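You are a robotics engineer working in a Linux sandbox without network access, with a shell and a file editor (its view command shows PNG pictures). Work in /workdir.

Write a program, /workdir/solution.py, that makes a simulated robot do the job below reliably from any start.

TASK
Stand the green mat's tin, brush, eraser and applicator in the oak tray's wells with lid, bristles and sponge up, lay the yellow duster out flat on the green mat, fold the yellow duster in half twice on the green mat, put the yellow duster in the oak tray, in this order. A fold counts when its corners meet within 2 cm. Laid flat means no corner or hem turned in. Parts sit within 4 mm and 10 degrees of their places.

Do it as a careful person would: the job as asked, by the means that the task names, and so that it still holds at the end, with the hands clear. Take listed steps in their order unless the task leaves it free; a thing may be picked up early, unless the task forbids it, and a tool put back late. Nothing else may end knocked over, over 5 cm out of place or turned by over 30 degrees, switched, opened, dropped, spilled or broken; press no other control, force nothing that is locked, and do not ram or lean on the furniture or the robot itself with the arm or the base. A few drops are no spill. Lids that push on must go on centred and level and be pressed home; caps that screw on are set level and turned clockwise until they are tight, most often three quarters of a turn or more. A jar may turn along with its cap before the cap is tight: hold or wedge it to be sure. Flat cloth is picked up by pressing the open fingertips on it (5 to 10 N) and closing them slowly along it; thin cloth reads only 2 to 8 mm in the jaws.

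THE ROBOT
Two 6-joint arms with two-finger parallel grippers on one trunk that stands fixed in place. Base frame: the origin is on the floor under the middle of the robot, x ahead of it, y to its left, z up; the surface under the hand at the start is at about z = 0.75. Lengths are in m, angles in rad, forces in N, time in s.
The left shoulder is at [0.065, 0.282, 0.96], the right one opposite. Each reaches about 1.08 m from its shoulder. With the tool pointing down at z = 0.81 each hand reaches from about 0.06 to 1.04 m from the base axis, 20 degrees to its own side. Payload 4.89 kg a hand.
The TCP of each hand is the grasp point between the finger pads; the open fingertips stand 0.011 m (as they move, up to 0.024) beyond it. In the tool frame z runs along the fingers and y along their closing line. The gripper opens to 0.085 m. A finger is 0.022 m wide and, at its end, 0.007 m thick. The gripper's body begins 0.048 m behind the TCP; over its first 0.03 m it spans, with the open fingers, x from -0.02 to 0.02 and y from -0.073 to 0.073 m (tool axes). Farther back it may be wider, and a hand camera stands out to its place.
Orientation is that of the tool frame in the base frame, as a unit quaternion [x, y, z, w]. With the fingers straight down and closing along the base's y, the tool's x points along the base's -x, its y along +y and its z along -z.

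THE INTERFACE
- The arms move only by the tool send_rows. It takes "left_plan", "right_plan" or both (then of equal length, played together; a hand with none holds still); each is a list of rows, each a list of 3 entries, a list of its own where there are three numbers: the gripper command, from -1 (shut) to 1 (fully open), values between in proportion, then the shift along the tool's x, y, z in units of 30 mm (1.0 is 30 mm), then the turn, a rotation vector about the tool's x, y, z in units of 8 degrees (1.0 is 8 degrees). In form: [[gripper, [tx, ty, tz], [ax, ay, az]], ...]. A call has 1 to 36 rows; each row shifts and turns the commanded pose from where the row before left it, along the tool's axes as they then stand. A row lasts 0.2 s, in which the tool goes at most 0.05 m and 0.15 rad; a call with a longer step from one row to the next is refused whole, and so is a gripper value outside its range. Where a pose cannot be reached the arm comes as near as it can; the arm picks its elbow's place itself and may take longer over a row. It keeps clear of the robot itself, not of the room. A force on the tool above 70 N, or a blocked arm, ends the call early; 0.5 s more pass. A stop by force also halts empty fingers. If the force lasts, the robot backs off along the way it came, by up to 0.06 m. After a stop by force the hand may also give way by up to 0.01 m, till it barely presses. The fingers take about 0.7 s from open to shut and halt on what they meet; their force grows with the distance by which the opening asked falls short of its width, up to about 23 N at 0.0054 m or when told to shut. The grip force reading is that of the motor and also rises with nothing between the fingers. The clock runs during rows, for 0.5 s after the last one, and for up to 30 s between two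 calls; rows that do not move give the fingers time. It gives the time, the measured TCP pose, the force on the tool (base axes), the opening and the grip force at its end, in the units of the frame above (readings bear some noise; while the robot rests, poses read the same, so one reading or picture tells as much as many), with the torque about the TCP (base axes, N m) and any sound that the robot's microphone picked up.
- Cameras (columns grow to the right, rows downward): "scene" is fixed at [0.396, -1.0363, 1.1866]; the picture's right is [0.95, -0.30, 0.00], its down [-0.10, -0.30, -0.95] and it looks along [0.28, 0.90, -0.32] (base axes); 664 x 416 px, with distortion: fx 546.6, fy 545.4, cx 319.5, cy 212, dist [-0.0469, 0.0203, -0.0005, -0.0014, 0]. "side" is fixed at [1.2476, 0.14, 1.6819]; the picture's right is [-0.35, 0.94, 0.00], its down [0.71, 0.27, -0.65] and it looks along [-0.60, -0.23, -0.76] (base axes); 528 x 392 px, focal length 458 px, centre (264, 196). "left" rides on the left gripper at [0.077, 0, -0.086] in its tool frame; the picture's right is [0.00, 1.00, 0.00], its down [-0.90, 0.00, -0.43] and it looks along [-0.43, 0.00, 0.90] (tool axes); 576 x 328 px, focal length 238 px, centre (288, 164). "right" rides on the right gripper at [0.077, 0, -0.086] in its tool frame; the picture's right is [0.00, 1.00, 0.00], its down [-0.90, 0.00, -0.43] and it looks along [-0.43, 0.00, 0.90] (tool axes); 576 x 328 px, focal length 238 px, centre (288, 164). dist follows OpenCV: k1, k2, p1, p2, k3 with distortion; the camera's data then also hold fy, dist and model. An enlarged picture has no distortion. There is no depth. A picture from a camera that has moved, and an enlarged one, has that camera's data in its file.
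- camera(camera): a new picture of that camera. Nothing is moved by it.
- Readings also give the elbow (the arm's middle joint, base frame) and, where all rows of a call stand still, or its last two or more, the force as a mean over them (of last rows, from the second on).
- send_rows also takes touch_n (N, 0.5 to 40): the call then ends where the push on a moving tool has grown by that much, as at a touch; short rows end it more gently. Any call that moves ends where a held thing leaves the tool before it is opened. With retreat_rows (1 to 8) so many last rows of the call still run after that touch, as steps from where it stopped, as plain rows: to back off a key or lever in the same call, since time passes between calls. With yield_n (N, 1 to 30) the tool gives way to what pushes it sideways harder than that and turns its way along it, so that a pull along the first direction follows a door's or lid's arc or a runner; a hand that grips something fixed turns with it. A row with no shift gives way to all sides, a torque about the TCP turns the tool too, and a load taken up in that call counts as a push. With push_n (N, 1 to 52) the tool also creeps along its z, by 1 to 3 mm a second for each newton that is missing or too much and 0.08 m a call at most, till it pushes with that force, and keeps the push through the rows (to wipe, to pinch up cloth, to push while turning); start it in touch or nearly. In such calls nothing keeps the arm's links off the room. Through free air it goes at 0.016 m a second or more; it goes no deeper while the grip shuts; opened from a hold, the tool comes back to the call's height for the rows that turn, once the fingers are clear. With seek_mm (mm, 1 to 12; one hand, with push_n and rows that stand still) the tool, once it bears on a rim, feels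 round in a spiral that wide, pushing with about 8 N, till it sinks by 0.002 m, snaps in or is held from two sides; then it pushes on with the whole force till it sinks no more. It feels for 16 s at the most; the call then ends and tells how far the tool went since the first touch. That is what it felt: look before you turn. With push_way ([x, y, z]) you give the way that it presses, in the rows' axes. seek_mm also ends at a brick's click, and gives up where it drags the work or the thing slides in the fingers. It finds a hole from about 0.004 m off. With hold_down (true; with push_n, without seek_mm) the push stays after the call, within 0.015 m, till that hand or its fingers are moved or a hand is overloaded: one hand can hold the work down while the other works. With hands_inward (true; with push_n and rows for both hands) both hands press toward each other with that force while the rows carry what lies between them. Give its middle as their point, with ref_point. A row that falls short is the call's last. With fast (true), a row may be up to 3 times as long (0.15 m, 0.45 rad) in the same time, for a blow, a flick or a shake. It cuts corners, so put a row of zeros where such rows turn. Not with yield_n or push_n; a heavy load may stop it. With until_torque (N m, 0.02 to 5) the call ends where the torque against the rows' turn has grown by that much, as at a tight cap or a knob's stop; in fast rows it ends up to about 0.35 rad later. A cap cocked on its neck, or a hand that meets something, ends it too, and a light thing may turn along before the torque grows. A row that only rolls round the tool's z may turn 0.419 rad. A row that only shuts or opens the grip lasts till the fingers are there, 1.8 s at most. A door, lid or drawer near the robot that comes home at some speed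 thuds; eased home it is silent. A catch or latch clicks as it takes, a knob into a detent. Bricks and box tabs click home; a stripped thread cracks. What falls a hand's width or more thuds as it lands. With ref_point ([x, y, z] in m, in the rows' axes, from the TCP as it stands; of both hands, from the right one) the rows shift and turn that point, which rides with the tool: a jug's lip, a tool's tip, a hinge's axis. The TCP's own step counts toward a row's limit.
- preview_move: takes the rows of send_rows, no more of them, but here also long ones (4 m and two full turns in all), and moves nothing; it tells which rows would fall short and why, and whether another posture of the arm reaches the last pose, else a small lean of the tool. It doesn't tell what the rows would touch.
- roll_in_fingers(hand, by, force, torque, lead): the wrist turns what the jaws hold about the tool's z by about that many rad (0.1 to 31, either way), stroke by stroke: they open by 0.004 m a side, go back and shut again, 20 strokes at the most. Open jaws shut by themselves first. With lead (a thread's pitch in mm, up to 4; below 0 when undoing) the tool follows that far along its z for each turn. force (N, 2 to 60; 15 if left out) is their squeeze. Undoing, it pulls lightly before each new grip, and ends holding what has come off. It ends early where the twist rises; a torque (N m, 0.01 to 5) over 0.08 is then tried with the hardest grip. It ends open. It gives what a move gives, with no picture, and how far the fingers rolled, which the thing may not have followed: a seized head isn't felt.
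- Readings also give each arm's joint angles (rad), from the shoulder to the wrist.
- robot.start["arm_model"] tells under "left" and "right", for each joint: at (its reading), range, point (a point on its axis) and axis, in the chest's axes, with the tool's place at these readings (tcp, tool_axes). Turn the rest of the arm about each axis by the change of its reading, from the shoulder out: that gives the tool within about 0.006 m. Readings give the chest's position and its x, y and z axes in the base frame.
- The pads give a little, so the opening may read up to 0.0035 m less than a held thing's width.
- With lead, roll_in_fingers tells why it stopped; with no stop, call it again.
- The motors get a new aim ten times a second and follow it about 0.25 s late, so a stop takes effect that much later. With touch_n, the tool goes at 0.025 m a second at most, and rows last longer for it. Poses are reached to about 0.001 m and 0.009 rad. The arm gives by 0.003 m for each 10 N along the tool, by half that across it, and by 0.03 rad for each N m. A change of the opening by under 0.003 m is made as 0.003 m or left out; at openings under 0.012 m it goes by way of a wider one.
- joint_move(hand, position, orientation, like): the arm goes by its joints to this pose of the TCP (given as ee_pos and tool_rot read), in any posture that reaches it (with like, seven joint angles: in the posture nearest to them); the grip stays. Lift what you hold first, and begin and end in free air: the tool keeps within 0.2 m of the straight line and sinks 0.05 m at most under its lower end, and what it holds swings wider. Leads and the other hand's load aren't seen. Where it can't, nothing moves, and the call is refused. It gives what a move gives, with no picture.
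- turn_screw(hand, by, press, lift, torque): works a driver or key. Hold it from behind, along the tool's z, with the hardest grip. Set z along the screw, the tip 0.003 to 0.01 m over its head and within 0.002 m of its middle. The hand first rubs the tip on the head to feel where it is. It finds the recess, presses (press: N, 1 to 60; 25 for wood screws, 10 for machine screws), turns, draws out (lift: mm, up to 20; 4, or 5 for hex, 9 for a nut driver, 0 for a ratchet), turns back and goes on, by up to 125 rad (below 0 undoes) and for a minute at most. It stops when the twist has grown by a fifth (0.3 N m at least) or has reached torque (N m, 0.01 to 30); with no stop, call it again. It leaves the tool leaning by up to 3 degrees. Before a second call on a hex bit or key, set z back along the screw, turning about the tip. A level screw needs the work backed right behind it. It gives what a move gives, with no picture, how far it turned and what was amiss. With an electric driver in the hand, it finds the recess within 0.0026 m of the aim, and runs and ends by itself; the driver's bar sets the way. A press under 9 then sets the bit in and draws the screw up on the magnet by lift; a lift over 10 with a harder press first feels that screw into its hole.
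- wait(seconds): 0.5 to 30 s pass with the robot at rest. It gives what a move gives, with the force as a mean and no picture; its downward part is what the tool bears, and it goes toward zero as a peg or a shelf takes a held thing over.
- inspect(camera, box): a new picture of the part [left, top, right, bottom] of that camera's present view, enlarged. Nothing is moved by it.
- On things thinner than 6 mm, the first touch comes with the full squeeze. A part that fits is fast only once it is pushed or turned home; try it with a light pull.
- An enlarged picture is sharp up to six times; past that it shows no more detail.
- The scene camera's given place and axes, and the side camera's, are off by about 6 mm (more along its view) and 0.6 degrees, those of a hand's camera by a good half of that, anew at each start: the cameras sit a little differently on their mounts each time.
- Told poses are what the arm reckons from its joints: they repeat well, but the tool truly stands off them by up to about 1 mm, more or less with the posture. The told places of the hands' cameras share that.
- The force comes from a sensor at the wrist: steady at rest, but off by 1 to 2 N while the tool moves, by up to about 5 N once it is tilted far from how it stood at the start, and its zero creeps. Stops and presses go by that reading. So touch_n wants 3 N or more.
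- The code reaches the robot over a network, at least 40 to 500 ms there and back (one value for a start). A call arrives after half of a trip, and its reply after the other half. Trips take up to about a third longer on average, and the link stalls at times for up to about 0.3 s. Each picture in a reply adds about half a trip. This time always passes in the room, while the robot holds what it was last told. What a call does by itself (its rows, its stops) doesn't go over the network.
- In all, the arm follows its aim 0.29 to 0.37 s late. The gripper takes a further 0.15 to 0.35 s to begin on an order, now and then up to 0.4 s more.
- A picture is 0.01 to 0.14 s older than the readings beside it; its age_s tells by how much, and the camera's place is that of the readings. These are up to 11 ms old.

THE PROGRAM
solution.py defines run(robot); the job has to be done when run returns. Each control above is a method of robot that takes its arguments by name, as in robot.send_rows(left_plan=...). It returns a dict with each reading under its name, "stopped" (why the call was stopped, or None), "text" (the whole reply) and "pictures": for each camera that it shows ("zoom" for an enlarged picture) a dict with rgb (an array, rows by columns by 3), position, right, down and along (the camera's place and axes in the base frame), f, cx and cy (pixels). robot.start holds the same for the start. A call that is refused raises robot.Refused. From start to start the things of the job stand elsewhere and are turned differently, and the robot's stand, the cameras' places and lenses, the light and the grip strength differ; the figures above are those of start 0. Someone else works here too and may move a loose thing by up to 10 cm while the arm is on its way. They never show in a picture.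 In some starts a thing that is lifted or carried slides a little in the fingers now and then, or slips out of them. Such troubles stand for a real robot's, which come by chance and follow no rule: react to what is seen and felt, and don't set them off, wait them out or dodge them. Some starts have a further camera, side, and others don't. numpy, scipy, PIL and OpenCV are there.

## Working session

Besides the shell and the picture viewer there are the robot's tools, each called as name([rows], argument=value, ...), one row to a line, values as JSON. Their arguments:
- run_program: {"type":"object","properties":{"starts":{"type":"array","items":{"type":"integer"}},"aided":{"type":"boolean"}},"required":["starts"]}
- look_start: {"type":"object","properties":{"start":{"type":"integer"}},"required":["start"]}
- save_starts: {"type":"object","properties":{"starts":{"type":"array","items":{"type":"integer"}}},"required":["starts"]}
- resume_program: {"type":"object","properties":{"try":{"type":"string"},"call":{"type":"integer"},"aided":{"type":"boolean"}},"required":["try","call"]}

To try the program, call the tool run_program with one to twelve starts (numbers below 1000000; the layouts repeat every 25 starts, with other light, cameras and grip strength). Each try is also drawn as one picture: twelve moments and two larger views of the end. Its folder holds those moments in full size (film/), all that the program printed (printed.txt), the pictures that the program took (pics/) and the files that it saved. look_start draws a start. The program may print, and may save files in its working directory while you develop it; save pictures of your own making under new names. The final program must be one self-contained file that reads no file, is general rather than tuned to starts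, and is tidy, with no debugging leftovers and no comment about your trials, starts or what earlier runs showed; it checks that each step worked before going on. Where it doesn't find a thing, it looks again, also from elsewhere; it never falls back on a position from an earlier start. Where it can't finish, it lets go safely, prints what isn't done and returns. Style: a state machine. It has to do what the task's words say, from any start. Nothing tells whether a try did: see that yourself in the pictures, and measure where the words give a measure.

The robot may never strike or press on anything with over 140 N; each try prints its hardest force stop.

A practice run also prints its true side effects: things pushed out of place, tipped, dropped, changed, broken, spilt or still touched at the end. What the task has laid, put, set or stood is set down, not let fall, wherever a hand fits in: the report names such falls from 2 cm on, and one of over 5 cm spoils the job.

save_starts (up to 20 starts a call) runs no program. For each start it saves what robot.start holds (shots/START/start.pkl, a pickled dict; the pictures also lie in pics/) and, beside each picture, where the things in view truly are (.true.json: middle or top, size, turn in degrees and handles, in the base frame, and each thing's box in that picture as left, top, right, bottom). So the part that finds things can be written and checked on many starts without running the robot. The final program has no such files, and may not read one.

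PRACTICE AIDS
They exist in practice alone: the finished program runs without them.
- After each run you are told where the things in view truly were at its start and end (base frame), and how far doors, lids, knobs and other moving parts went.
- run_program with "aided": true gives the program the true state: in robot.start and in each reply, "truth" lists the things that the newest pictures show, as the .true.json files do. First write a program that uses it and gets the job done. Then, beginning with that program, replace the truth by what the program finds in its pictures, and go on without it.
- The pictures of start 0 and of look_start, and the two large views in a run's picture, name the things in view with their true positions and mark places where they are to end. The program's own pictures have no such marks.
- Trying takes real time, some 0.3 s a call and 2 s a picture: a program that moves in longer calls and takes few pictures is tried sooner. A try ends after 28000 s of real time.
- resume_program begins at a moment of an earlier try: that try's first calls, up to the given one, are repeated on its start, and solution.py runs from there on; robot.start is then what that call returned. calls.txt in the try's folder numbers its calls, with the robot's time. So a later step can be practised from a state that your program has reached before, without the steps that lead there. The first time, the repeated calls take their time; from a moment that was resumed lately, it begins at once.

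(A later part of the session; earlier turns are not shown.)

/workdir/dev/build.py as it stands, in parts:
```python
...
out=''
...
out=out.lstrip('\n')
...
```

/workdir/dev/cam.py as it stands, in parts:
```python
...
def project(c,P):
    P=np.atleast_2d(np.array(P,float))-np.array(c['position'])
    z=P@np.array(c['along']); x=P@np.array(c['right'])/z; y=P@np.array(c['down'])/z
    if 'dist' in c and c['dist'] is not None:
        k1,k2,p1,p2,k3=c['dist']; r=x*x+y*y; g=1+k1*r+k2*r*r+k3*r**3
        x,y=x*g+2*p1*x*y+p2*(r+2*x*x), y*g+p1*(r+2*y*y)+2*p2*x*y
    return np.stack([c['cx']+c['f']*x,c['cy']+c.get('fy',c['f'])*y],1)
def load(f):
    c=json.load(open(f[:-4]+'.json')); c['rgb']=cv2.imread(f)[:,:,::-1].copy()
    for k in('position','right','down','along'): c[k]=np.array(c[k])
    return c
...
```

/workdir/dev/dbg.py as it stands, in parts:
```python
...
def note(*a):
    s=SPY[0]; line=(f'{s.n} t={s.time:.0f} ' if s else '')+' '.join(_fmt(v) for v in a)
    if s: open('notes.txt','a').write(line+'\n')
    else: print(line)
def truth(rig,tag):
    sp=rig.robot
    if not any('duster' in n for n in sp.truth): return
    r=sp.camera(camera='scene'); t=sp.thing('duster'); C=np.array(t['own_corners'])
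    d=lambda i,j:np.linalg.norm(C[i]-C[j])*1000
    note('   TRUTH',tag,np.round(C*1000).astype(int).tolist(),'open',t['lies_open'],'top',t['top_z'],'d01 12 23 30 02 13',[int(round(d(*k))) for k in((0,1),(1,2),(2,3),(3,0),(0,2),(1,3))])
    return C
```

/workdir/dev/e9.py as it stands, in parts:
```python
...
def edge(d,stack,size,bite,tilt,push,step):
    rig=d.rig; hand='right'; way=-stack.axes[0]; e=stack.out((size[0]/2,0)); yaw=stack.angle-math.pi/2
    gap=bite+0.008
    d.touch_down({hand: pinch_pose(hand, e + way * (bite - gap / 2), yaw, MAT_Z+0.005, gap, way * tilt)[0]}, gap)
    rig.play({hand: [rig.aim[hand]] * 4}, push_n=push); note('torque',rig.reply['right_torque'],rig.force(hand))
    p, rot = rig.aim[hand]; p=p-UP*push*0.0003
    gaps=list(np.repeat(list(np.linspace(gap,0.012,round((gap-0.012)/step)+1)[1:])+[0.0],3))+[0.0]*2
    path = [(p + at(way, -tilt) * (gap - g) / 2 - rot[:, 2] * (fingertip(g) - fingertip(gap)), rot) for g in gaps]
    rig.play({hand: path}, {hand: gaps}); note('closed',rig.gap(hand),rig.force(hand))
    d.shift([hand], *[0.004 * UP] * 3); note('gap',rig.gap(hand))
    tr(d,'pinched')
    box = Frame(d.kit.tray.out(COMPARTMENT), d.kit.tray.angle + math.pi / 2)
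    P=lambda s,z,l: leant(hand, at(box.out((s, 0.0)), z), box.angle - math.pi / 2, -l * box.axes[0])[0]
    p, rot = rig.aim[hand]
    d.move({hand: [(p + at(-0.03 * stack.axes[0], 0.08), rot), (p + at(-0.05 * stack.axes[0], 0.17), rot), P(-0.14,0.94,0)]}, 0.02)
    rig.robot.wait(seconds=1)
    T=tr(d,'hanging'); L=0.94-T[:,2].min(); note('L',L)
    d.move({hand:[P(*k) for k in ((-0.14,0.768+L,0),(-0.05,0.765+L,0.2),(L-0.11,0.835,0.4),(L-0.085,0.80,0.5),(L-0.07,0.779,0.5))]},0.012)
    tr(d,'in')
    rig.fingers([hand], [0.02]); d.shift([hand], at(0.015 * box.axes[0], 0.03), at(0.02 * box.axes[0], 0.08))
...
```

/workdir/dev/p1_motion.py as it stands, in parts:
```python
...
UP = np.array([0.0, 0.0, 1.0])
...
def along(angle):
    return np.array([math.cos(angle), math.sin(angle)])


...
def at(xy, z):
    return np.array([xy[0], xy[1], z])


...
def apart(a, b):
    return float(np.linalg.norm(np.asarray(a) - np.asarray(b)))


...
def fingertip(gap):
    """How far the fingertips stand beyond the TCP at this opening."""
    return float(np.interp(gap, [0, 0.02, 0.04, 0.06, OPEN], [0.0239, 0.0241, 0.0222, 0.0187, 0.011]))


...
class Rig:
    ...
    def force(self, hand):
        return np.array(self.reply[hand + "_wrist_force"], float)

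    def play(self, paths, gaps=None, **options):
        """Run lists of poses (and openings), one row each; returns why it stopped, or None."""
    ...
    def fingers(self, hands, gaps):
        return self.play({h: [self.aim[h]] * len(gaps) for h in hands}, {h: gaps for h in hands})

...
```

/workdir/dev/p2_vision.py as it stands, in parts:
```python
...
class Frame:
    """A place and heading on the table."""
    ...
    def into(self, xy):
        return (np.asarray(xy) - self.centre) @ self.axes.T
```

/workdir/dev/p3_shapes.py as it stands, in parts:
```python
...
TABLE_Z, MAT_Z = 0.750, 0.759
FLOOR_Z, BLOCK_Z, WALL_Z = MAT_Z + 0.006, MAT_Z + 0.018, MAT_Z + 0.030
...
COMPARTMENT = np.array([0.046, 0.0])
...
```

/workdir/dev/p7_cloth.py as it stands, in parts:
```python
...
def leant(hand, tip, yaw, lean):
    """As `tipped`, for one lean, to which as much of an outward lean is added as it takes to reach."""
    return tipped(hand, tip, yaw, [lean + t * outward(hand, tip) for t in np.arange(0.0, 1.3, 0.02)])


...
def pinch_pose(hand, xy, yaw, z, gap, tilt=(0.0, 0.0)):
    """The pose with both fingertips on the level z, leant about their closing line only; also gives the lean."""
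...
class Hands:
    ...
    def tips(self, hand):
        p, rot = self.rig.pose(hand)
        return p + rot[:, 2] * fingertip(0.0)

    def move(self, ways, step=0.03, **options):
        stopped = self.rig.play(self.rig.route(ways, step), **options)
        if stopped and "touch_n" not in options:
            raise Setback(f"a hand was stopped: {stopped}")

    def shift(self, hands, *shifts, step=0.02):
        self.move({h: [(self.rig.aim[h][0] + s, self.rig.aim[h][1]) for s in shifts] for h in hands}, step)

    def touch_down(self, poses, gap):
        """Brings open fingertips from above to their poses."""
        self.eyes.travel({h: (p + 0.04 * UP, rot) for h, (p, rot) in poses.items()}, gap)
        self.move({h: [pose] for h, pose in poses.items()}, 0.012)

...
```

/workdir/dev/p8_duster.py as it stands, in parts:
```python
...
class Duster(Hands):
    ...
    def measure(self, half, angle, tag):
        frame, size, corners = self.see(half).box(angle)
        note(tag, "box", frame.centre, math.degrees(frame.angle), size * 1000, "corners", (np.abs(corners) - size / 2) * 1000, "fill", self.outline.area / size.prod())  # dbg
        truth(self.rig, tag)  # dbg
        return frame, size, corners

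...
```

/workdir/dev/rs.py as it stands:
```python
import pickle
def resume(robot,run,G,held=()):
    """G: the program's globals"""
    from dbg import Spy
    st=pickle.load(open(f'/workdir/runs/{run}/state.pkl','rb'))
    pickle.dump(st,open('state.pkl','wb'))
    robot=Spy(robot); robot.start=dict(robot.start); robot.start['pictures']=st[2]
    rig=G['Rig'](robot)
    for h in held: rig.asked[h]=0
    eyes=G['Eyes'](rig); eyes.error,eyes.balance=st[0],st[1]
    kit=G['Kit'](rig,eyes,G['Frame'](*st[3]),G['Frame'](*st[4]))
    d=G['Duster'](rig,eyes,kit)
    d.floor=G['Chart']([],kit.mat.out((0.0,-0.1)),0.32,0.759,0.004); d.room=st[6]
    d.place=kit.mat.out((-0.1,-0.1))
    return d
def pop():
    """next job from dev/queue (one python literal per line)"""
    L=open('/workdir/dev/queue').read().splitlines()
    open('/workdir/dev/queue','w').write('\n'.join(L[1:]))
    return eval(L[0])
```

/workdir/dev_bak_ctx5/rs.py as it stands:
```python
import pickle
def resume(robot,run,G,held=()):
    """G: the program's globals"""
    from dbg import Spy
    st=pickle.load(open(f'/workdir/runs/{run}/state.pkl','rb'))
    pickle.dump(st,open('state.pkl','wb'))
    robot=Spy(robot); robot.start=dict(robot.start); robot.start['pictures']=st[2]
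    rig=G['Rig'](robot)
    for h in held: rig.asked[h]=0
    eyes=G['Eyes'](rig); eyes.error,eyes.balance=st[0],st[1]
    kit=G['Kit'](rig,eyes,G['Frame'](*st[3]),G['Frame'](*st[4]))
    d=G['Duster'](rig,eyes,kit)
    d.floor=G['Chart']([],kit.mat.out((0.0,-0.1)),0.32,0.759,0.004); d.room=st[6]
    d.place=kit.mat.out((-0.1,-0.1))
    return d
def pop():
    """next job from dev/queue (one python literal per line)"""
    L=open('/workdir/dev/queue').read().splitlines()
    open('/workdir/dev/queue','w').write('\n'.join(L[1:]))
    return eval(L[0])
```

```bash
cd /workdir && cat dev/p4_eyes.py dev/p5_kit.py dev/p9_job.py
```

```text
from p3_shapes import *  # build: drop


# ---------------------------------------------------------------- looking

SIGHT = 0.20                # between the fingers and the clearest line of sight of a hand's camera
TRAVEL_Z = 0.90
REST = {h: (np.array([0.42, 0.42 * SIDE[h], 1.08]), tool()) for h in HANDS}


def viewpoint(hand, target, distance, yaws):
    """A pose that looks at the target from above, as nearly straight down as the arm's reach allows."""
    way = outward(hand, target)
    for slant in np.arange(0.0, 1.0, 0.03):
        tilt = turn(at(-across(way), 0) * slant)
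        for yaw in yaws:
            rot = tilt @ tool(yaw, -SIGHT * along(yaw))
            p = target + tilt @ UP * distance - rot @ CAMERA_AT
            if reachable(hand, p, rot):
                return p, rot
    raise Setback("a place is too far off to look at")


class Eyes:
    """Takes the hands' cameras where they are needed and keeps what is known of them."""

    def __init__(self, rig):
        self.rig = rig
        self.error = {h: np.zeros(6) for h in HANDS}
        self.busy = set()           # hands that hold something and stay where they are
        self.balance = {h: white_balance(np.float32(rig.robot.start["pictures"][h]["rgb"])) for h in HANDS}

    def travel(self, goals, gap=None):
        """Moves hands to their goals by way of a safe height; an idle hand without a goal goes to rest."""
        rig, ways = self.rig, {}
        for hand in HANDS:
            (p, rot), (q, end) = rig.aim[hand], goals.get(hand, REST[hand])
            if hand in goals or (hand not in self.busy and apart(p, q) > 1e-4):
                ways[hand] = [(at(p, max(p[2], TRAVEL_Z)), rot), (at(q, max(q[2], TRAVEL_Z)), end), (q, end)]
        rig.play(rig.route({hand: way[:1] for hand, way in ways.items()}))
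        paths = rig.route({hand: way[1:] + way[2:] for hand, way in ways.items()})
        stopped = rig.play(paths, None if gap is None else {hand: [gap] for hand in goals})
        if stopped:
            raise Setback(f"an arm was stopped on its way: {stopped}")

    def look(self, hand, target=None, half=None):
        """A picture from where the hand is, enlarged to `half` round the target if that is given."""
        if target is None:
            data = self.rig.robot.camera(camera=hand)["pictures"][hand]
        else:
            lens = self.rig.robot.start["pictures"][hand]
            p, rot = self.rig.pose(hand)
            local = (rot.T @ (target - p) - CAMERA_AT) @ CAMERA_AXES
            size = np.array(lens["rgb"].shape[1::-1], float)
            span = size * min(1.0, 2 * lens["f"] * half / local[2] / size[1])
            corner = np.clip([lens["cx"], lens["cy"]] + lens["f"] * local[:2] / local[2] - span / 2, 0, size - span)
            box = [int(v) for v in (*corner, *(corner + span))]
            data = self.rig.robot.inspect(camera=hand, box=box)["pictures"]["zoom"]
        return Picture(data, self.error[hand], self.balance[hand], self.rig.gap(hand))

    def peer(self, hand, target, distance, half, yaws=None):
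        """Goes over the target and takes an enlarged picture of it."""
        ahead = heading(outward(hand, target))
        yaws = yaws or [ahead + SIDE[hand] * swing for swing in (0.0, 0.8, 1.6, 2.2)]
        self.travel({hand: viewpoint(hand, target, distance, yaws)}, OPEN)
        return self.look(hand, target, half)

    def overview(self, spots):
        """Wide pictures of the table from over each hand's spot."""
        self.travel({hand: (at(xy, 1.16), reaching(hand, at(xy, 1.16), 0.0)) for hand, xy in spots.items()}, OPEN)
        return [self.look(hand) for hand in spots]

    def calibrate(self, hand, tray):
        """Fits how the hand's camera sits on its mount from views all round the wells; gives the tray."""
        wells = at(tray.out((-0.09, 0.0)), BLOCK_Z)
        ahead = heading(outward(hand, wells))
        pictures = []
        for swing, distance, aside in ((-2.2, 0.22, 0), (0, 0.26, -0.13), (0, 0.26, 0.13), (1, 0.36, 0), (2.2, 0.22, 0)):
            spot = wells + at(across(along(ahead)), 0) * aside
            self.travel({hand: viewpoint(hand, spot, distance, [ahead + swing])}, OPEN)
            pictures.append(self.look(hand, wells, 0.1))
        tray, error, share = fit_tray(pictures, tray, 0.012, np.zeros(6))
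        note("calibrate", hand, tray.centre * 1000, tray.angle, error * 1000, share)  # dbg
        if share < 0.3:
            raise Setback("the tray's wells are not where they seemed")
        self.error[hand] = error
        return tray
from p4_eyes import *  # build: drop


# ---------------------------------------------------------------- stowing the kit

class Grip:
    """A hand's hold on an item: the tool's yaw from the item's heading, and the TCP's height over its foot."""

    def __init__(self, hand, item, twist, width):
        self.hand, self.item, self.twist, self.width = hand, item, twist, width
        self.rise = item.tips + fingertip(width)

    def pose(self, frame, foot):
        return at(frame.centre, foot + self.rise), tool(frame.angle + self.twist)

    def opening(self):
        return min(OPEN, self.width + 0.011)


class Kit:
    """Finds the tin, brush, eraser and applicator and stands them in their wells."""

    def __init__(self, rig, eyes, mat, tray):
        self.rig, self.eyes, self.mat, self.tray = rig, eyes, mat, tray
        self.calibrated = set()
        self.stowed = set()
        self.places = {}            # likely frames of each item that is not in its well, the best first
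        self.ground = None

    def well(self, name):
        well = ITEMS[name].well
        return Frame(self.tray.out(well.centre), self.tray.angle + well.angle)

    def wells_middle(self):
        return at(self.tray.out((-0.09, 0.0)), BLOCK_Z)

    def survey(self, shift=(0.0, 0.0)):
        """Looks over the mat's near side and notes where the tray and the loose items seem to be."""
        middle = self.mat.out((-0.13, 0.18)) + shift
        pictures = self.eyes.overview({"left": middle + (-0.02, 0.02)})
        tray = spot_tray(pictures)
        if tray and apart(tray.out((-0.09, 0.0)), self.wells_middle()[:2]) > 0.008:
            self.tray = tray
        self.ground = Chart(pictures, middle, np.array([0.3, 0.42]), MAT_Z + 0.01, 0.004)
        for name in ITEMS.keys() - self.stowed:
            shape = ITEMS[name].shape
            chart = Chart(pictures, middle, np.array([0.3, 0.42]), shape.z, 0.002)
            ranked = [(score - 5 * max(0.0, MAT.beyond(self.mat.into(frame.centre)) - 0.01)
                       - 0.2 * (TRAY.beyond(self.tray.into(frame.centre)) < 0), frame)
                      for score, frame in shape.matches(chart, 0.008, 12)]
            self.places[name] = [frame for score, frame in sorted(ranked, key=lambda m: -m[0])[:3] if score > 0.3]

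    def measure(self, hand, name, near, foot=MAT_Z):
        """Looks straight down on an item; gives its exact frame and the picture, or None for the frame."""
        shape = ITEMS[name].shape
        z = shape.z + foot - MAT_Z
        for _ in range(3):
            picture = self.eyes.peer(hand, at(near, z), 0.22, shape.size[0] / 2 + 0.035)
            found = shape.matches(Chart([picture], near, 0.1, z, 0.001), 0.005, 4)
            if not found or found[0][0] < 0.55:
                break
            edge = shape.edge + [0, 0, foot - MAT_Z, 0, 0]
            frame, rise, share = fit_edges([picture], [found[0][1]], edge, shape.contrast, [0.0], 0.02)
            note("measure", name, hand, found[0][0], frame.centre * 1000, math.degrees(frame.angle), rise * 1000, share)  # dbg
            if apart(frame.centre, near) > 0.012:
                near = frame.centre
            elif share > 0.55 and abs(rise[0]) < 0.02:
                return frame, picture
            else:
                break
        return None, picture

    def hand_for(self, name, place):
        def strain(hand):
            return max(posture(hand, at(xy, 0.82), tool())[0] for xy in (place, self.well(name).centre))
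        return "left" if strain("left") < max(MAX_SPAN - 0.02, strain("right")) else "right"

    def refit_tray(self, hand):
        if hand not in self.calibrated:
            self.tray = self.eyes.calibrate(hand, self.tray)
            self.calibrated.add(hand)
        picture = self.eyes.peer(hand, self.wells_middle(), 0.22, 0.1)
        tray, _, share = fit_tray([picture], self.tray, 0.012)
        note("tray", hand, tray.centre * 1000, tray.angle, share)  # dbg
        if share < 0.2:
            raise Setback("the tray is not where it was")
        self.tray = tray

    def choose_grip(self, hand, name, frame, picture):
        """The grip that leaves the fingers most room, and the frames of the item before and after."""
        item, well = ITEMS[name], self.well(name)
        chart = Chart([picture], frame.centre, 0.08, MAT_Z + 0.02, 0.001)
        clutter = chart.seen & ~chart.bare & (item.shape.beyond(frame.into(chart.xy)) > 0.004)
        room = ndimage.distance_transform_edt(~clutter) * chart.cell
        grip = Grip(hand, item, 0.0, item.shape.size[-1])
        pads = np.array([(x, side * (grip.opening() / 2 + y))
                         for x in (-0.011, 0, 0.011) for y in (0.002, 0.01) for side in (-1, 1)])

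        def roll(angle):
            return abs(wrap(angle - heading(outward(hand, frame.centre))))

        def merit(angle):
            return min(0.006, chart.value(room, Frame(frame.centre, angle).out(pads)).min()) - 0.0005 * roll(angle)

        steps = 18 if item.shape.round else 2
        start = max(frame.angle + np.arange(steps) * 2 * math.pi / steps, key=merit)
        square = self.tray.angle if item.shape.round else well.angle
        end = min((square, square + math.pi), key=lambda angle: abs(wrap(angle - start)) + roll(angle))
        return grip, Frame(frame.centre, start), Frame(well.centre, end)

    def holding(self, grip):
        return abs(self.rig.gap(grip.hand) + 0.001 - grip.width) < 0.0045

    def still_there(self, hand, item, frame, foot):
        """Whether the item is seen at its place from close over it."""
        top = at(frame.centre, foot + item.height)
        picture = self.eyes.look(hand, top, item.shape.size[0] / 2 + 0.02)
        seeming = picture.ground(picture.pixels(at(frame.centre, foot)), top[2])[:2] - frame.centre
        found = item.shape.matches(Chart([picture], top, 0.08, top[2], 0.001), 0.005, 12, seeming)
        note("before taking", [(s, (f.centre - frame.centre) * 1000) for s, f in found[:1]])  # dbg
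        slack = 0.005 + 0.1 * item.shape.size[0]
        return any(score > 0.45 and apart(match.centre, frame.centre) < slack for score, match in found)

    def take(self, grip, frame, foot):
        rig, hand = self.rig, grip.hand
        top = foot + grip.item.height - grip.item.tips
        self.eyes.travel({hand: grip.pose(frame, top + 0.03)}, grip.opening())
        if not self.still_there(hand, grip.item, frame, foot):
            raise Setback("it has been moved")
        rig.settle(hand, grip.pose(frame, top + 0.01))
        if self.lower(grip, foot, 0.004, 6) > foot + 0.003:
            raise Setback("the fingers met something on the way down")
        rig.fingers([hand], [0.0, 0.0])
        note("took", rig.gap(hand), rig.force(hand))  # dbg
        if not self.holding(grip):
            self.let_go(grip)
            raise Setback("the fingers did not close on it")

    def carry(self, name, grip, start, goal):
        """Carries the item no higher than the things along its way demand."""
        way = np.linspace(start.centre, goal.centre, 30)
        others = [(other, self.well(other)) for other in self.stowed]
        others += [(other, frames[0]) for other, frames in self.places.items()
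                   if frames and other != name and other not in self.stowed]
        margin = max(grip.item.shape.size[0] / 2, grip.width / 2 + 0.01) + 0.012
        z = max([BLOCK_Z + 0.006] + [FLOOR_Z + ITEMS[other].height for other, frame in others
                            if ITEMS[other].shape.beyond(frame.into(way)).min() < margin]) + 0.013
        stopped = self.rig.go(grip.hand, *[grip.pose(start, z)] * 3, grip.pose(goal, z), step=0.02)
        note("carried", z, stopped, self.rig.gap(grip.hand))  # dbg
        if not self.holding(grip):
            raise Setback("it slipped out of the fingers")
        if stopped:
            self.rig.go(grip.hand, (self.rig.aim[grip.hand][0] + 0.02 * UP, self.rig.aim[grip.hand][1]),
                        grip.pose(goal, z + 0.02), step=0.02)

    def lower(self, grip, foot, step=0.0015, touch_n=4):
        """Lowers the hand until it bears on something; gives the height of the item's foot."""
        p, rot = self.rig.aim[grip.hand]
        drop = self.rig.pose(grip.hand)[0][2] - grip.rise - foot
        self.rig.go(grip.hand, (p - drop * UP, rot), step=step, touch_n=touch_n)
        return self.rig.pose(grip.hand)[0][2] - grip.rise

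    def let_go(self, grip):
        rig, hand = self.rig, grip.hand
        rig.fingers([hand], [max(rig.gap(hand), grip.width) + 0.008] * 2)
        p, rot = rig.aim[hand]
        rig.go(hand, (p + 0.06 * UP, rot), step=0.015)

    def set_aside(self, name, grip, start):
        """Stands the item on the nearest free part of the mat."""
        room = ndimage.distance_transform_edt(self.ground.green) * self.ground.cell
        need = max(grip.item.shape.size[0] / 2 + 0.012, grip.width / 2 + 0.02)
        cost = np.linalg.norm(self.ground.xy - start.centre, axis=-1) + 30 * np.maximum(0, need - room)
        spot = Frame(self.ground.place(np.unravel_index(cost.argmin(), cost.shape)), start.angle)
        self.carry(name, grip, start, spot)
        self.lower(grip, MAT_Z - 0.025)
        self.let_go(grip)

    def insert(self, grip, goal):
        """Lowers the item into its well, feeling for it if it lands on the rim; tells whether it is in."""
        rig, hand = self.rig, grip.hand
        picture = self.eyes.look(hand)  # dbg
        tray, _, share = fit_tray([picture], self.tray, 0.006)  # dbg
        note("hover tray", (tray.out(grip.item.well.centre) - goal.centre) * 1000, share)  # dbg
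        rig.settle(hand, grip.pose(goal, BLOCK_Z + 0.012))
        first = foot = self.lower(grip, FLOOR_Z - 0.003)
        note("lowered", foot, rig.force(hand), (rig.pose(hand)[0][:2] - goal.centre) * 1000)  # dbg
        if foot > FLOOR_Z + 0.002:
            feel = {"seek_mm": 3} if foot > BLOCK_Z - 0.004 else {"yield_n": 1.5}
            rig.play({hand: [rig.aim[hand]] * 8}, push_n=7, **feel)
            foot = rig.pose(hand)[0][2] - grip.rise
            note("sought", feel, foot, rig.reply["stopped"], (rig.pose(hand)[0][:2] - goal.centre) * 1000)  # dbg
        return foot < BLOCK_Z - 0.006 or foot < first - 0.007

    def seated(self, hand, name):
        """Whether the item is seen to stand in its well, the right way up."""
        shape = ITEMS[name].shape
        z = shape.z + FLOOR_Z - MAT_Z
        picture = self.eyes.peer(hand, at(self.well(name).centre, z), 0.22, 0.09)
        tray, _, share = fit_tray([picture], self.tray, 0.012)
        self.tray = tray if share > 0.15 else self.tray
        well = self.well(name)
        frame, rise, share = fit_edges([picture], [well], shape.edge + [0, 0, FLOOR_Z - MAT_Z, 0, 0],
                                       shape.contrast, [0.0], 0.02)
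        chart = Chart([picture], well.centre, 0.06, z, 0.001)
        filled = getattr(chart, shape.colour)[shape.beyond(well.into(chart.xy)) < -0.002].mean()
        note("seated", name, (frame.centre - well.centre) * 1000, np.array(rise) * 1000, share, filled)  # dbg
        return filled > 0.6 and share > 0.5 and apart(frame.centre, well.centre) < 0.003 and abs(rise[0]) < 0.008

    def stow(self, name):
        """One try at taking an item from where it stands to its well."""
        for place in self.places[name]:
            hand = self.hand_for(name, place.centre)
            if place is self.places[name][0] or hand not in self.calibrated:
                self.refit_tray(hand)
            outside = MAT.beyond(self.mat.into(place.centre))
            foot = (TABLE_Z if outside > 0.003 else MAT_Z) + ITEMS[name].stand
            frame, picture = self.measure(hand, name, place.centre, foot)
            if frame:
                break
        else:
            raise Setback("it was not found")
        grip, start, goal = self.choose_grip(hand, name, frame, picture)
        self.take(grip, start, foot)
        if MAT.beyond(self.mat.into(start.centre)) > -0.006:
            self.set_aside(name, grip, start)
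            raise Setback("it had to be stood level on the mat first")
        self.carry(name, grip, start, goal)
        if not self.insert(grip, goal):
            grip.rise += min(0.015, self.rig.pose(hand)[0][2] - grip.rise - FLOOR_Z)
            self.set_aside(name, grip, goal)
            raise Setback("it did not go into its well")
        self.let_go(grip)
        if not self.seated(hand, name):
            raise Setback("it does not stand in its well")
        self.stowed.add(name)
from p5_kit import *  # build: drop


def run(robot):
    robot = Spy(robot)  # dbg
    rig = Rig(robot)
    eyes = Eyes(rig)
    pictures = eyes.overview({h: (0.57, 0.22 * SIDE[h] - 0.05) for h in HANDS})
    mat = spot_mat(pictures)
    tray = spot_tray(eyes.overview({"left": mat.out((-0.15, 0.2))}))
    note("mat", mat.centre, mat.angle, "tray", tray.centre, tray.angle)  # dbg
    kit = Kit(rig, eyes, mat, tray)
    for name in ITEMS:
        for attempt in range(4):
            try:
                kit.survey()
                kit.stow(name)
                break
            except Setback as why:
                note("SETBACK", name, why)
    kit.survey()
```

```bash
cd /workdir && cat dev/dbg.py dev/pc.py dev/e6.py dev/e8.py dev/build.py dev/show.py dev/mont.py dev/offc.py
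```

```text
import json, time, numpy as np, cv2, os
class Spy:
    """logs calls"""
    def __init__(s,robot):
        s._r=robot; s.start=robot.start; s.Refused=robot.Refused; s.n=0; s.f=open('log.txt','w'); s.truth={}; s.t0=time.time(); s._note(robot.start); s.time=robot.start.get('time',0)
    def _note(s,r):
        for t in r.get('truth',[]) or []:
            if 'centre' in t: s.truth[t['name']]=t
        s.time=r.get('time',getattr(s,'time',0))
    def __getattr__(s,name):
        fn=getattr(s._r,name)
        def call(**kw):
            s.n+=1; t=time.time()
            r=fn(**kw); s._note(r)
            short={k:(len(v) if k.endswith('_plan') else v) for k,v in kw.items()}
            keys=[k for k in r if k not in('text','truth','pictures') and not any(x in k for x in('elbow','chest','allow','torque','tool_rot','angles'))]
            s.f.write(f'{s.n} {name} {short} real={time.time()-t:.1f} '+' '.join(f'{k}={r[k]}' for k in keys)+'\n'); s.f.flush()
            return r
        return call
    def thing(s,name):
        return next(t for n,t in s.truth.items() if name in n)
def cl(rig,tag,cam='side'):
    r=rig.robot.camera(camera=cam); t=rig.robot.thing('duster')
    print('%s [call %d t=%.0f]'%(tag,rig.robot.n,rig.robot.time), t['own_corners'],t['lies_open'],t['top_z'],'gaps',rig.gap('left'),rig.gap('right'))
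    return np.array(t['own_corners'])
SPY=[None]
_init=Spy.__init__
def _reg(s,robot): _init(s,robot); SPY[0]=s
Spy.__init__=_reg
def _fmt(v):
    if isinstance(v,(float,np.floating)): return '%.4g'%v if abs(v)<100 else '%.1f'%v
    if isinstance(v,(np.ndarray,list,tuple)): return '['+' '.join(_fmt(x) for x in v)+']'
    return str(v)
def note(*a):
    s=SPY[0]; line=(f'{s.n} t={s.time:.0f} ' if s else '')+' '.join(_fmt(v) for v in a)
    if s: open('notes.txt','a').write(line+'\n')
    else: print(line)
def truth(rig,tag):
    sp=rig.robot
    if not any('duster' in n for n in sp.truth): return
    r=sp.camera(camera='scene'); t=sp.thing('duster'); C=np.array(t['own_corners'])
    d=lambda i,j:np.linalg.norm(C[i]-C[j])*1000
    note('   TRUTH',tag,np.round(C*1000).astype(int).tolist(),'open',t['lies_open'],'top',t['top_z'],'d01 12 23 30 02 13',[int(round(d(*k))) for k in((0,1),(1,2),(2,3),(3,0),(0,2),(1,3))])
    return C
from p8_duster import *  # build: drop
import pickle, os


def begin(robot):
    robot = Spy(robot)
    rig = Rig(robot)
    eyes = Eyes(rig)
    pictures = eyes.overview({h: (0.57, 0.22 * SIDE[h] - 0.05) for h in HANDS})
    mat = spot_mat(pictures)
    tray = spot_tray(eyes.overview({"left": mat.out((-0.15, 0.2))}))
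    kit = Kit(rig, eyes, mat, tray)
    for hand in HANDS:
        kit.tray = eyes.calibrate(hand, kit.tray)
    d = Duster(rig, eyes, kit)
    d.chart_mat()
    lens = {h: robot.start["pictures"][h] for h in HANDS}
    pickle.dump((eyes.error, eyes.balance, lens, (mat.centre, mat.angle), (kit.tray.centre, kit.tray.angle), d.floor.rgb, d.room), open("state.pkl", "wb"))
    return d


def run(robot):
    d = begin(robot)
    try:
        d.lay_diagonal(d.pick_tip(0))
        for k in range(3):
            d.see(0.2)
            truth(d.rig, "laid")
            if not d.lay_by_hem():
                return
            frame, size, corners = d.measure(0.19, d.kit.mat.angle + 0.2, "flat")
            if k and size.min() > 0.275:
                break
        d.fold_across(frame, corners)
        frame, size, corners = d.measure(0.16, d.kit.mat.angle, "strip")
        d.fold_along(frame, size)
        frame, size, corners = d.measure(0.1, d.kit.mat.angle, "stack")
    except Setback as why:
        note("SETBACK", why)
        truth(d.rig, "end")
from rs import resume,pop
def zoomscene(d,point,half):
    import json,glob
    c=json.load(open(sorted(glob.glob('/workdir/runs/050_start20/pics/*scene.json'))[-1]))
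    from cam import project
    u,v=project(c,point)[0]; s=c['f']*half/apart(point,c['position'])
    return d.rig.robot.inspect(camera='scene',box=[int(u-1.5*s),int(v-s),int(u+1.5*s),int(v+s)])
def run(robot):
    d=resume(robot,'038_start20',globals(),held=HANDS); rig=d.rig; mat=d.kit.mat
    strip=Frame(mat.out((-0.04,-0.10)),mat.angle+math.pi/2)
    lay=[(-s,z,-l) for s,z,l in FOLD_LAY]
    twists={h:wrap(heading(-rig.aim[h][1][:,0])-strip.angle) for h in HANDS}
    twists={h:math.copysign(math.pi/2,t) for h,t in twists.items()}
    note('twists',list(twists.values()))
    pair=Pair(0.131,twists)
    keys=lay_keys(strip,lay)
    d.sweep(pair,[(keys[0][0],keys[0][1]+0.05,*keys[0][2:]),keys[0]],0.02)
    rig.robot.wait(seconds=1)
    d.sweep(pair,keys,0.015)
    d.slide_out(['right'],-strip.axes[0])
    truth(rig,'laid')
    p,rot=rig.aim['left']; C=p+rot[:,2]*fingertip(0); yaw=strip.angle+twists['left']
    note('C',C)
    view=d.reach_under(at(C[:2]+(0,-0.11),0.88),0.0,0.17)
    rig.go('right',(at(rig.aim['right'][0][:2]+(0,-0.15),0.95),rig.aim['right'][1]),(at(C[:2]+(-0.12,-0.2),0.98),tool(0,(0.5,0))),view,gap=0.07)
    for dx,dy,h,lean in ((.01,-.03,.08,.5),(.02,-.07,.14,.35),(.02,-.10,.19,.25),(.02,-.10,.23,.25),(.02,-.10,.28,.25),(.02,-.10,.37,.25)):
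        pose=tipped('left',at(C[:2]+(dx,dy),MAT_Z+h),yaw,[(0,-lean)])[0]
        d.move({'left':[pose]*3},0.015)
        rig.robot.camera(camera='right'); zoomscene(d,at(C[:2]+(0.1,-0.08),0.88),0.2)
        truth(rig,'h %.2f'%h)
from rs import resume,pop
def zoomscene(d,point,half):
    import json,glob
    c=json.load(open(sorted(glob.glob('/workdir/runs/050_start20/pics/*scene.json'))[-1]))
    from cam import project
    u,v=project(c,point)[0]; s=c['f']*half/apart(point,c['position'])
    return d.rig.robot.inspect(camera='scene',box=[int(u-1.5*s),int(v-s),int(u+1.5*s),int(v+s)])
def run(robot):
    d=resume(robot,'038_start20',globals(),held=['left']); rig=d.rig; mat=d.kit.mat
    d.eyes.busy={'left'}
    d.take_double_corner(mat.angle)
    d.eyes.busy=set()
    end=Frame(mat.out((-0.175,-0.13)),mat.angle)
    def carry(e,l,keys,f=d.carry_end):
        for k in keys:
            f(e,l,[k])
            if 0.11<k[1]<0.222: zoomscene(d,at(end.out((0.04,0)),0.82),0.12)
    d.carry_end=carry
    angle=d.fold_along(end)
    frame,size,corners=d.measure(0.11,angle,'stack')
    c=frame.out(corners[0]); d.pat(c,unit(frame.centre-c))
    frame,size,corners=d.measure(0.11,angle,'patted')
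    zoomscene(d,at(frame.centre,0.77),0.08)
    def tr(rig,tag,f=truth):
        f(rig,tag); zoomscene(d,d.tips('right')-0.03*UP,0.12)
    globals()['truth']=tr
    d.put_away(frame,size)
    frame,size,corners=d.measure(0.11,angle,'tray')
import sys,glob,re
final='final' in sys.argv
out=''
for f in sorted(glob.glob('/workdir/dev/p[0-9]*.py')):
    if 'p9' in f and len(sys.argv)>1 and not final: f='/workdir/dev/'+sys.argv[1]
    lines=[l for l in open(f) if '# build: drop' not in l and not(final and '# dbg' in l)]
    out+='\n\n'+''.join(lines).strip('\n')+'\n'
out=out.lstrip('\n')
if not final: out='import sys; sys.path.insert(0,"/workdir/dev")\nfrom dbg import *\n'+out
open('/workdir/solution.py','w').write(out); compile(out,'solution.py','exec'); print(len(out.splitlines()),'lines')
"""show.py RUN FROM [kinds] [cols width]: montage of a run's pictures from call FROM on"""
import sys,glob,subprocess
run=glob.glob(f'/workdir/runs/{sys.argv[1]}*')[0]; first=sys.argv[2].split('-'); lo=int(first[0]); hi=int(first[1]) if len(first)>1 else 9999
kinds=(sys.argv[3] if len(sys.argv)>3 else 'zoom,left,right').split(',')
fs=[f for f in sorted(glob.glob(run+'/pics/*.png'),key=lambda f:int(f.split('/')[-1].split('_')[0])) if lo<=int(f.split('/')[-1].split('_')[0])<=hi and f[:-4].split('_')[-1] in kinds]
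subprocess.run(['python3','/workdir/dev/mont.py',*(sys.argv[4:6] or ['3','500']),*fs])
import sys, cv2, numpy as np, os
def mont(files,out,cols=3,w=None):
    ims=[]
    for f in files:
        im=cv2.imread(f) if isinstance(f,str) else f
        if w: im=cv2.resize(im,(w,int(im.shape[0]*w/im.shape[1])),interpolation=cv2.INTER_AREA if w<im.shape[1] else cv2.INTER_CUBIC)
        if isinstance(f,str): cv2.putText(im,os.path.basename(f)[:-4],(3,14),0,0.5,(255,0,255),1)
        ims.append(im)
    H=max(i.shape[0] for i in ims); W=max(i.shape[1] for i in ims)
    rows=(len(ims)+cols-1)//cols
    M=np.zeros((rows*H,cols*W,3),np.uint8)
    for k,i in enumerate(ims): M[k//cols*H:k//cols*H+i.shape[0],k%cols*W:k%cols*W+i.shape[1]]=i
    cv2.imwrite(out,M)
if __name__=='__main__':
    mont(sys.argv[3:],'/tmp/m.png',int(sys.argv[1]),int(sys.argv[2]) or None)
from off import *
from p8_duster import *
import pickle,subprocess
def state(run): return pickle.load(open(f'/workdir/runs/{run}/state.pkl','rb'))
def picat(run,call,hand=None,st=None):
    L=[l.split() for l in open(f'/workdir/runs/{run}/log.txt') if l.split()[1] in('camera','inspect')]
    fs=sorted([f for f in glob.glob(f'/workdir/runs/{run}/pics/*.png') if '/000_' not in f],key=lambda f:int(f.split('/')[-1].split('_')[0]))[-len(L):]
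    k=max(i for i,l in enumerate(L) if int(l[0])<=call and 'scene' not in l[3])
    h='left' if 'left' in L[k][3] else 'right'; s=state(st or run)
    return Picture(data(fs[k]),s[0][h],s[1][h])
def draw(o,marks=(),txt=''):
    ch=o.blob.chart; im=np.ascontiguousarray(np.clip(ch.rgb,0,255).astype(np.uint8))
    ix=lambda p:tuple(int(round(v)) for v in ((np.array(p)-ch.origin)/ch.cell)[::-1])
    for p in o.line[::2]: im[ix(p)[::-1]]=(255,0,0)
    for p,t in marks: cv2.circle(im,ix(p),3,(0,255,255),1); cv2.putText(im,t,ix(p),0,0.4,(255,255,255))
    cv2.putText(im,txt,(3,15),0,0.5,(255,0,255),1)
    return im
```

```bash
cd /workdir
cat > dev/e10.py <<'E'
from rs import resume,pop
def zoomscene(d,point,half):
    import json,glob
    c=json.load(open(sorted(glob.glob('/workdir/runs/050_start20/pics/*scene.json'))[-1]))
    from cam import project
    u,v=project(c,point)[0]; s=c['f']*half/apart(point,c['position'])
    return d.rig.robot.inspect(camera='scene',box=[int(u-1.5*s),int(v-s),int(u+1.5*s),int(v+s)])
def tr(d,tag):
    zoomscene(d,d.tips('right')-0.02*UP,0.11); note('tips',d.tips('right'),d.rig.gap('right')); return truth(d.rig,tag)
def sled(d,stack,size,bite,tilt,push,step,h,lean,aside,last):
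    rig=d.rig; hand='right'; way=-stack.axes[0]; e=stack.out((size[0]/2,aside)); yaw=stack.angle-math.pi/2
    gap=bite+0.008
    d.touch_down({hand: pinch_pose(hand, e + way * (bite - gap / 2), yaw, MAT_Z+0.005, gap, way * tilt)[0]}, gap)
    rig.play({hand: [rig.aim[hand]] * 4}, push_n=push); note('torque',rig.reply['right_torque'],rig.force(hand))
    p, rot = rig.aim[hand]; p=p-UP*push*0.0003
    gaps=list(np.repeat(list(np.linspace(gap,0.012,round((gap-0.012)/step)+1)[1:])+[0.0],3))+[0.0]*2
    path = [(p + at(way, -tilt) * (gap - g) / 2 - rot[:, 2] * (fingertip(g) - fingertip(gap)), rot) for g in gaps]
    rig.play({hand: path}, {hand: gaps}); note('closed',rig.gap(hand),rig.force(hand))
    d.shift([hand], *[0.004 * UP] * 3); note('gap',rig.gap(hand))
    tr(d,'pinched')
    box = Frame(d.kit.tray.out(COMPARTMENT), d.kit.tray.angle + math.pi / 2)
    t0=d.tips(hand)[:2]
    R=box.into(t0)[1]+aside; s0=box.into(t0)[0]+R
    P=lambda xy,z,a,l: leant(hand, at(xy, z), a - math.pi / 2, -l * along(a))[0]
    arc=[]
    for k,a in enumerate(np.linspace(0,math.pi/2,13)[1:]):
        xy=box.out((s0-R*math.cos(a),R-R*math.sin(a)-aside))
        f=min(1,(k+1)/2)
        arc.append(P(xy,MAT_Z+0.005+f*h,stack.angle+max(0,a-0.3*min(1,a/0.5)),lean*f))
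    d.move({hand:arc[:6]},0.012); tr(d,'mid')
    d.move({hand:arc[6:]},0.012); tr(d,'turned')
    B=lambda s,z,l:P(box.out((s,-aside)),z,box.angle,l)
    top=max(MAT_Z+h,WALL_Z+0.018)
    d.move({hand:[B(-0.125,top,lean),B(-0.06,top,lean)]},0.012); tr(d,'wall')
    d.move({hand:[B(0.0,top-0.005,lean),B(last-0.01,0.785,lean),B(last,0.775,lean)]},0.012); tr(d,'in')
    rig.fingers([hand], [0.02]); tr(d,'open'); d.shift([hand], at(0.005 * box.axes[0], 0.03), at(0.005 * box.axes[0], 0.08))
def run(robot):
    name,v=pop()
    d=resume(robot,'038_start20',globals()); note(name,v)
    stack,size=Frame((0.7013,-0.367),math.radians(1.19)),np.array([0.1497,0.1482])
    globals()[name](d,stack,size,*v)
    d.place = d.kit.tray.out(COMPARTMENT)
    d.measure(0.13,0,'tray')
E
cd dev && python3 build.py e10.py && cat > queue <<'E'
'sled',(0.038,0.02,6,0.004,0.025,0.0,0.0,0.05)
'sled',(0.038,0.02,6,0.004,0.035,0.4,0.0,0.05)
E
```

```text
1460 lines
```

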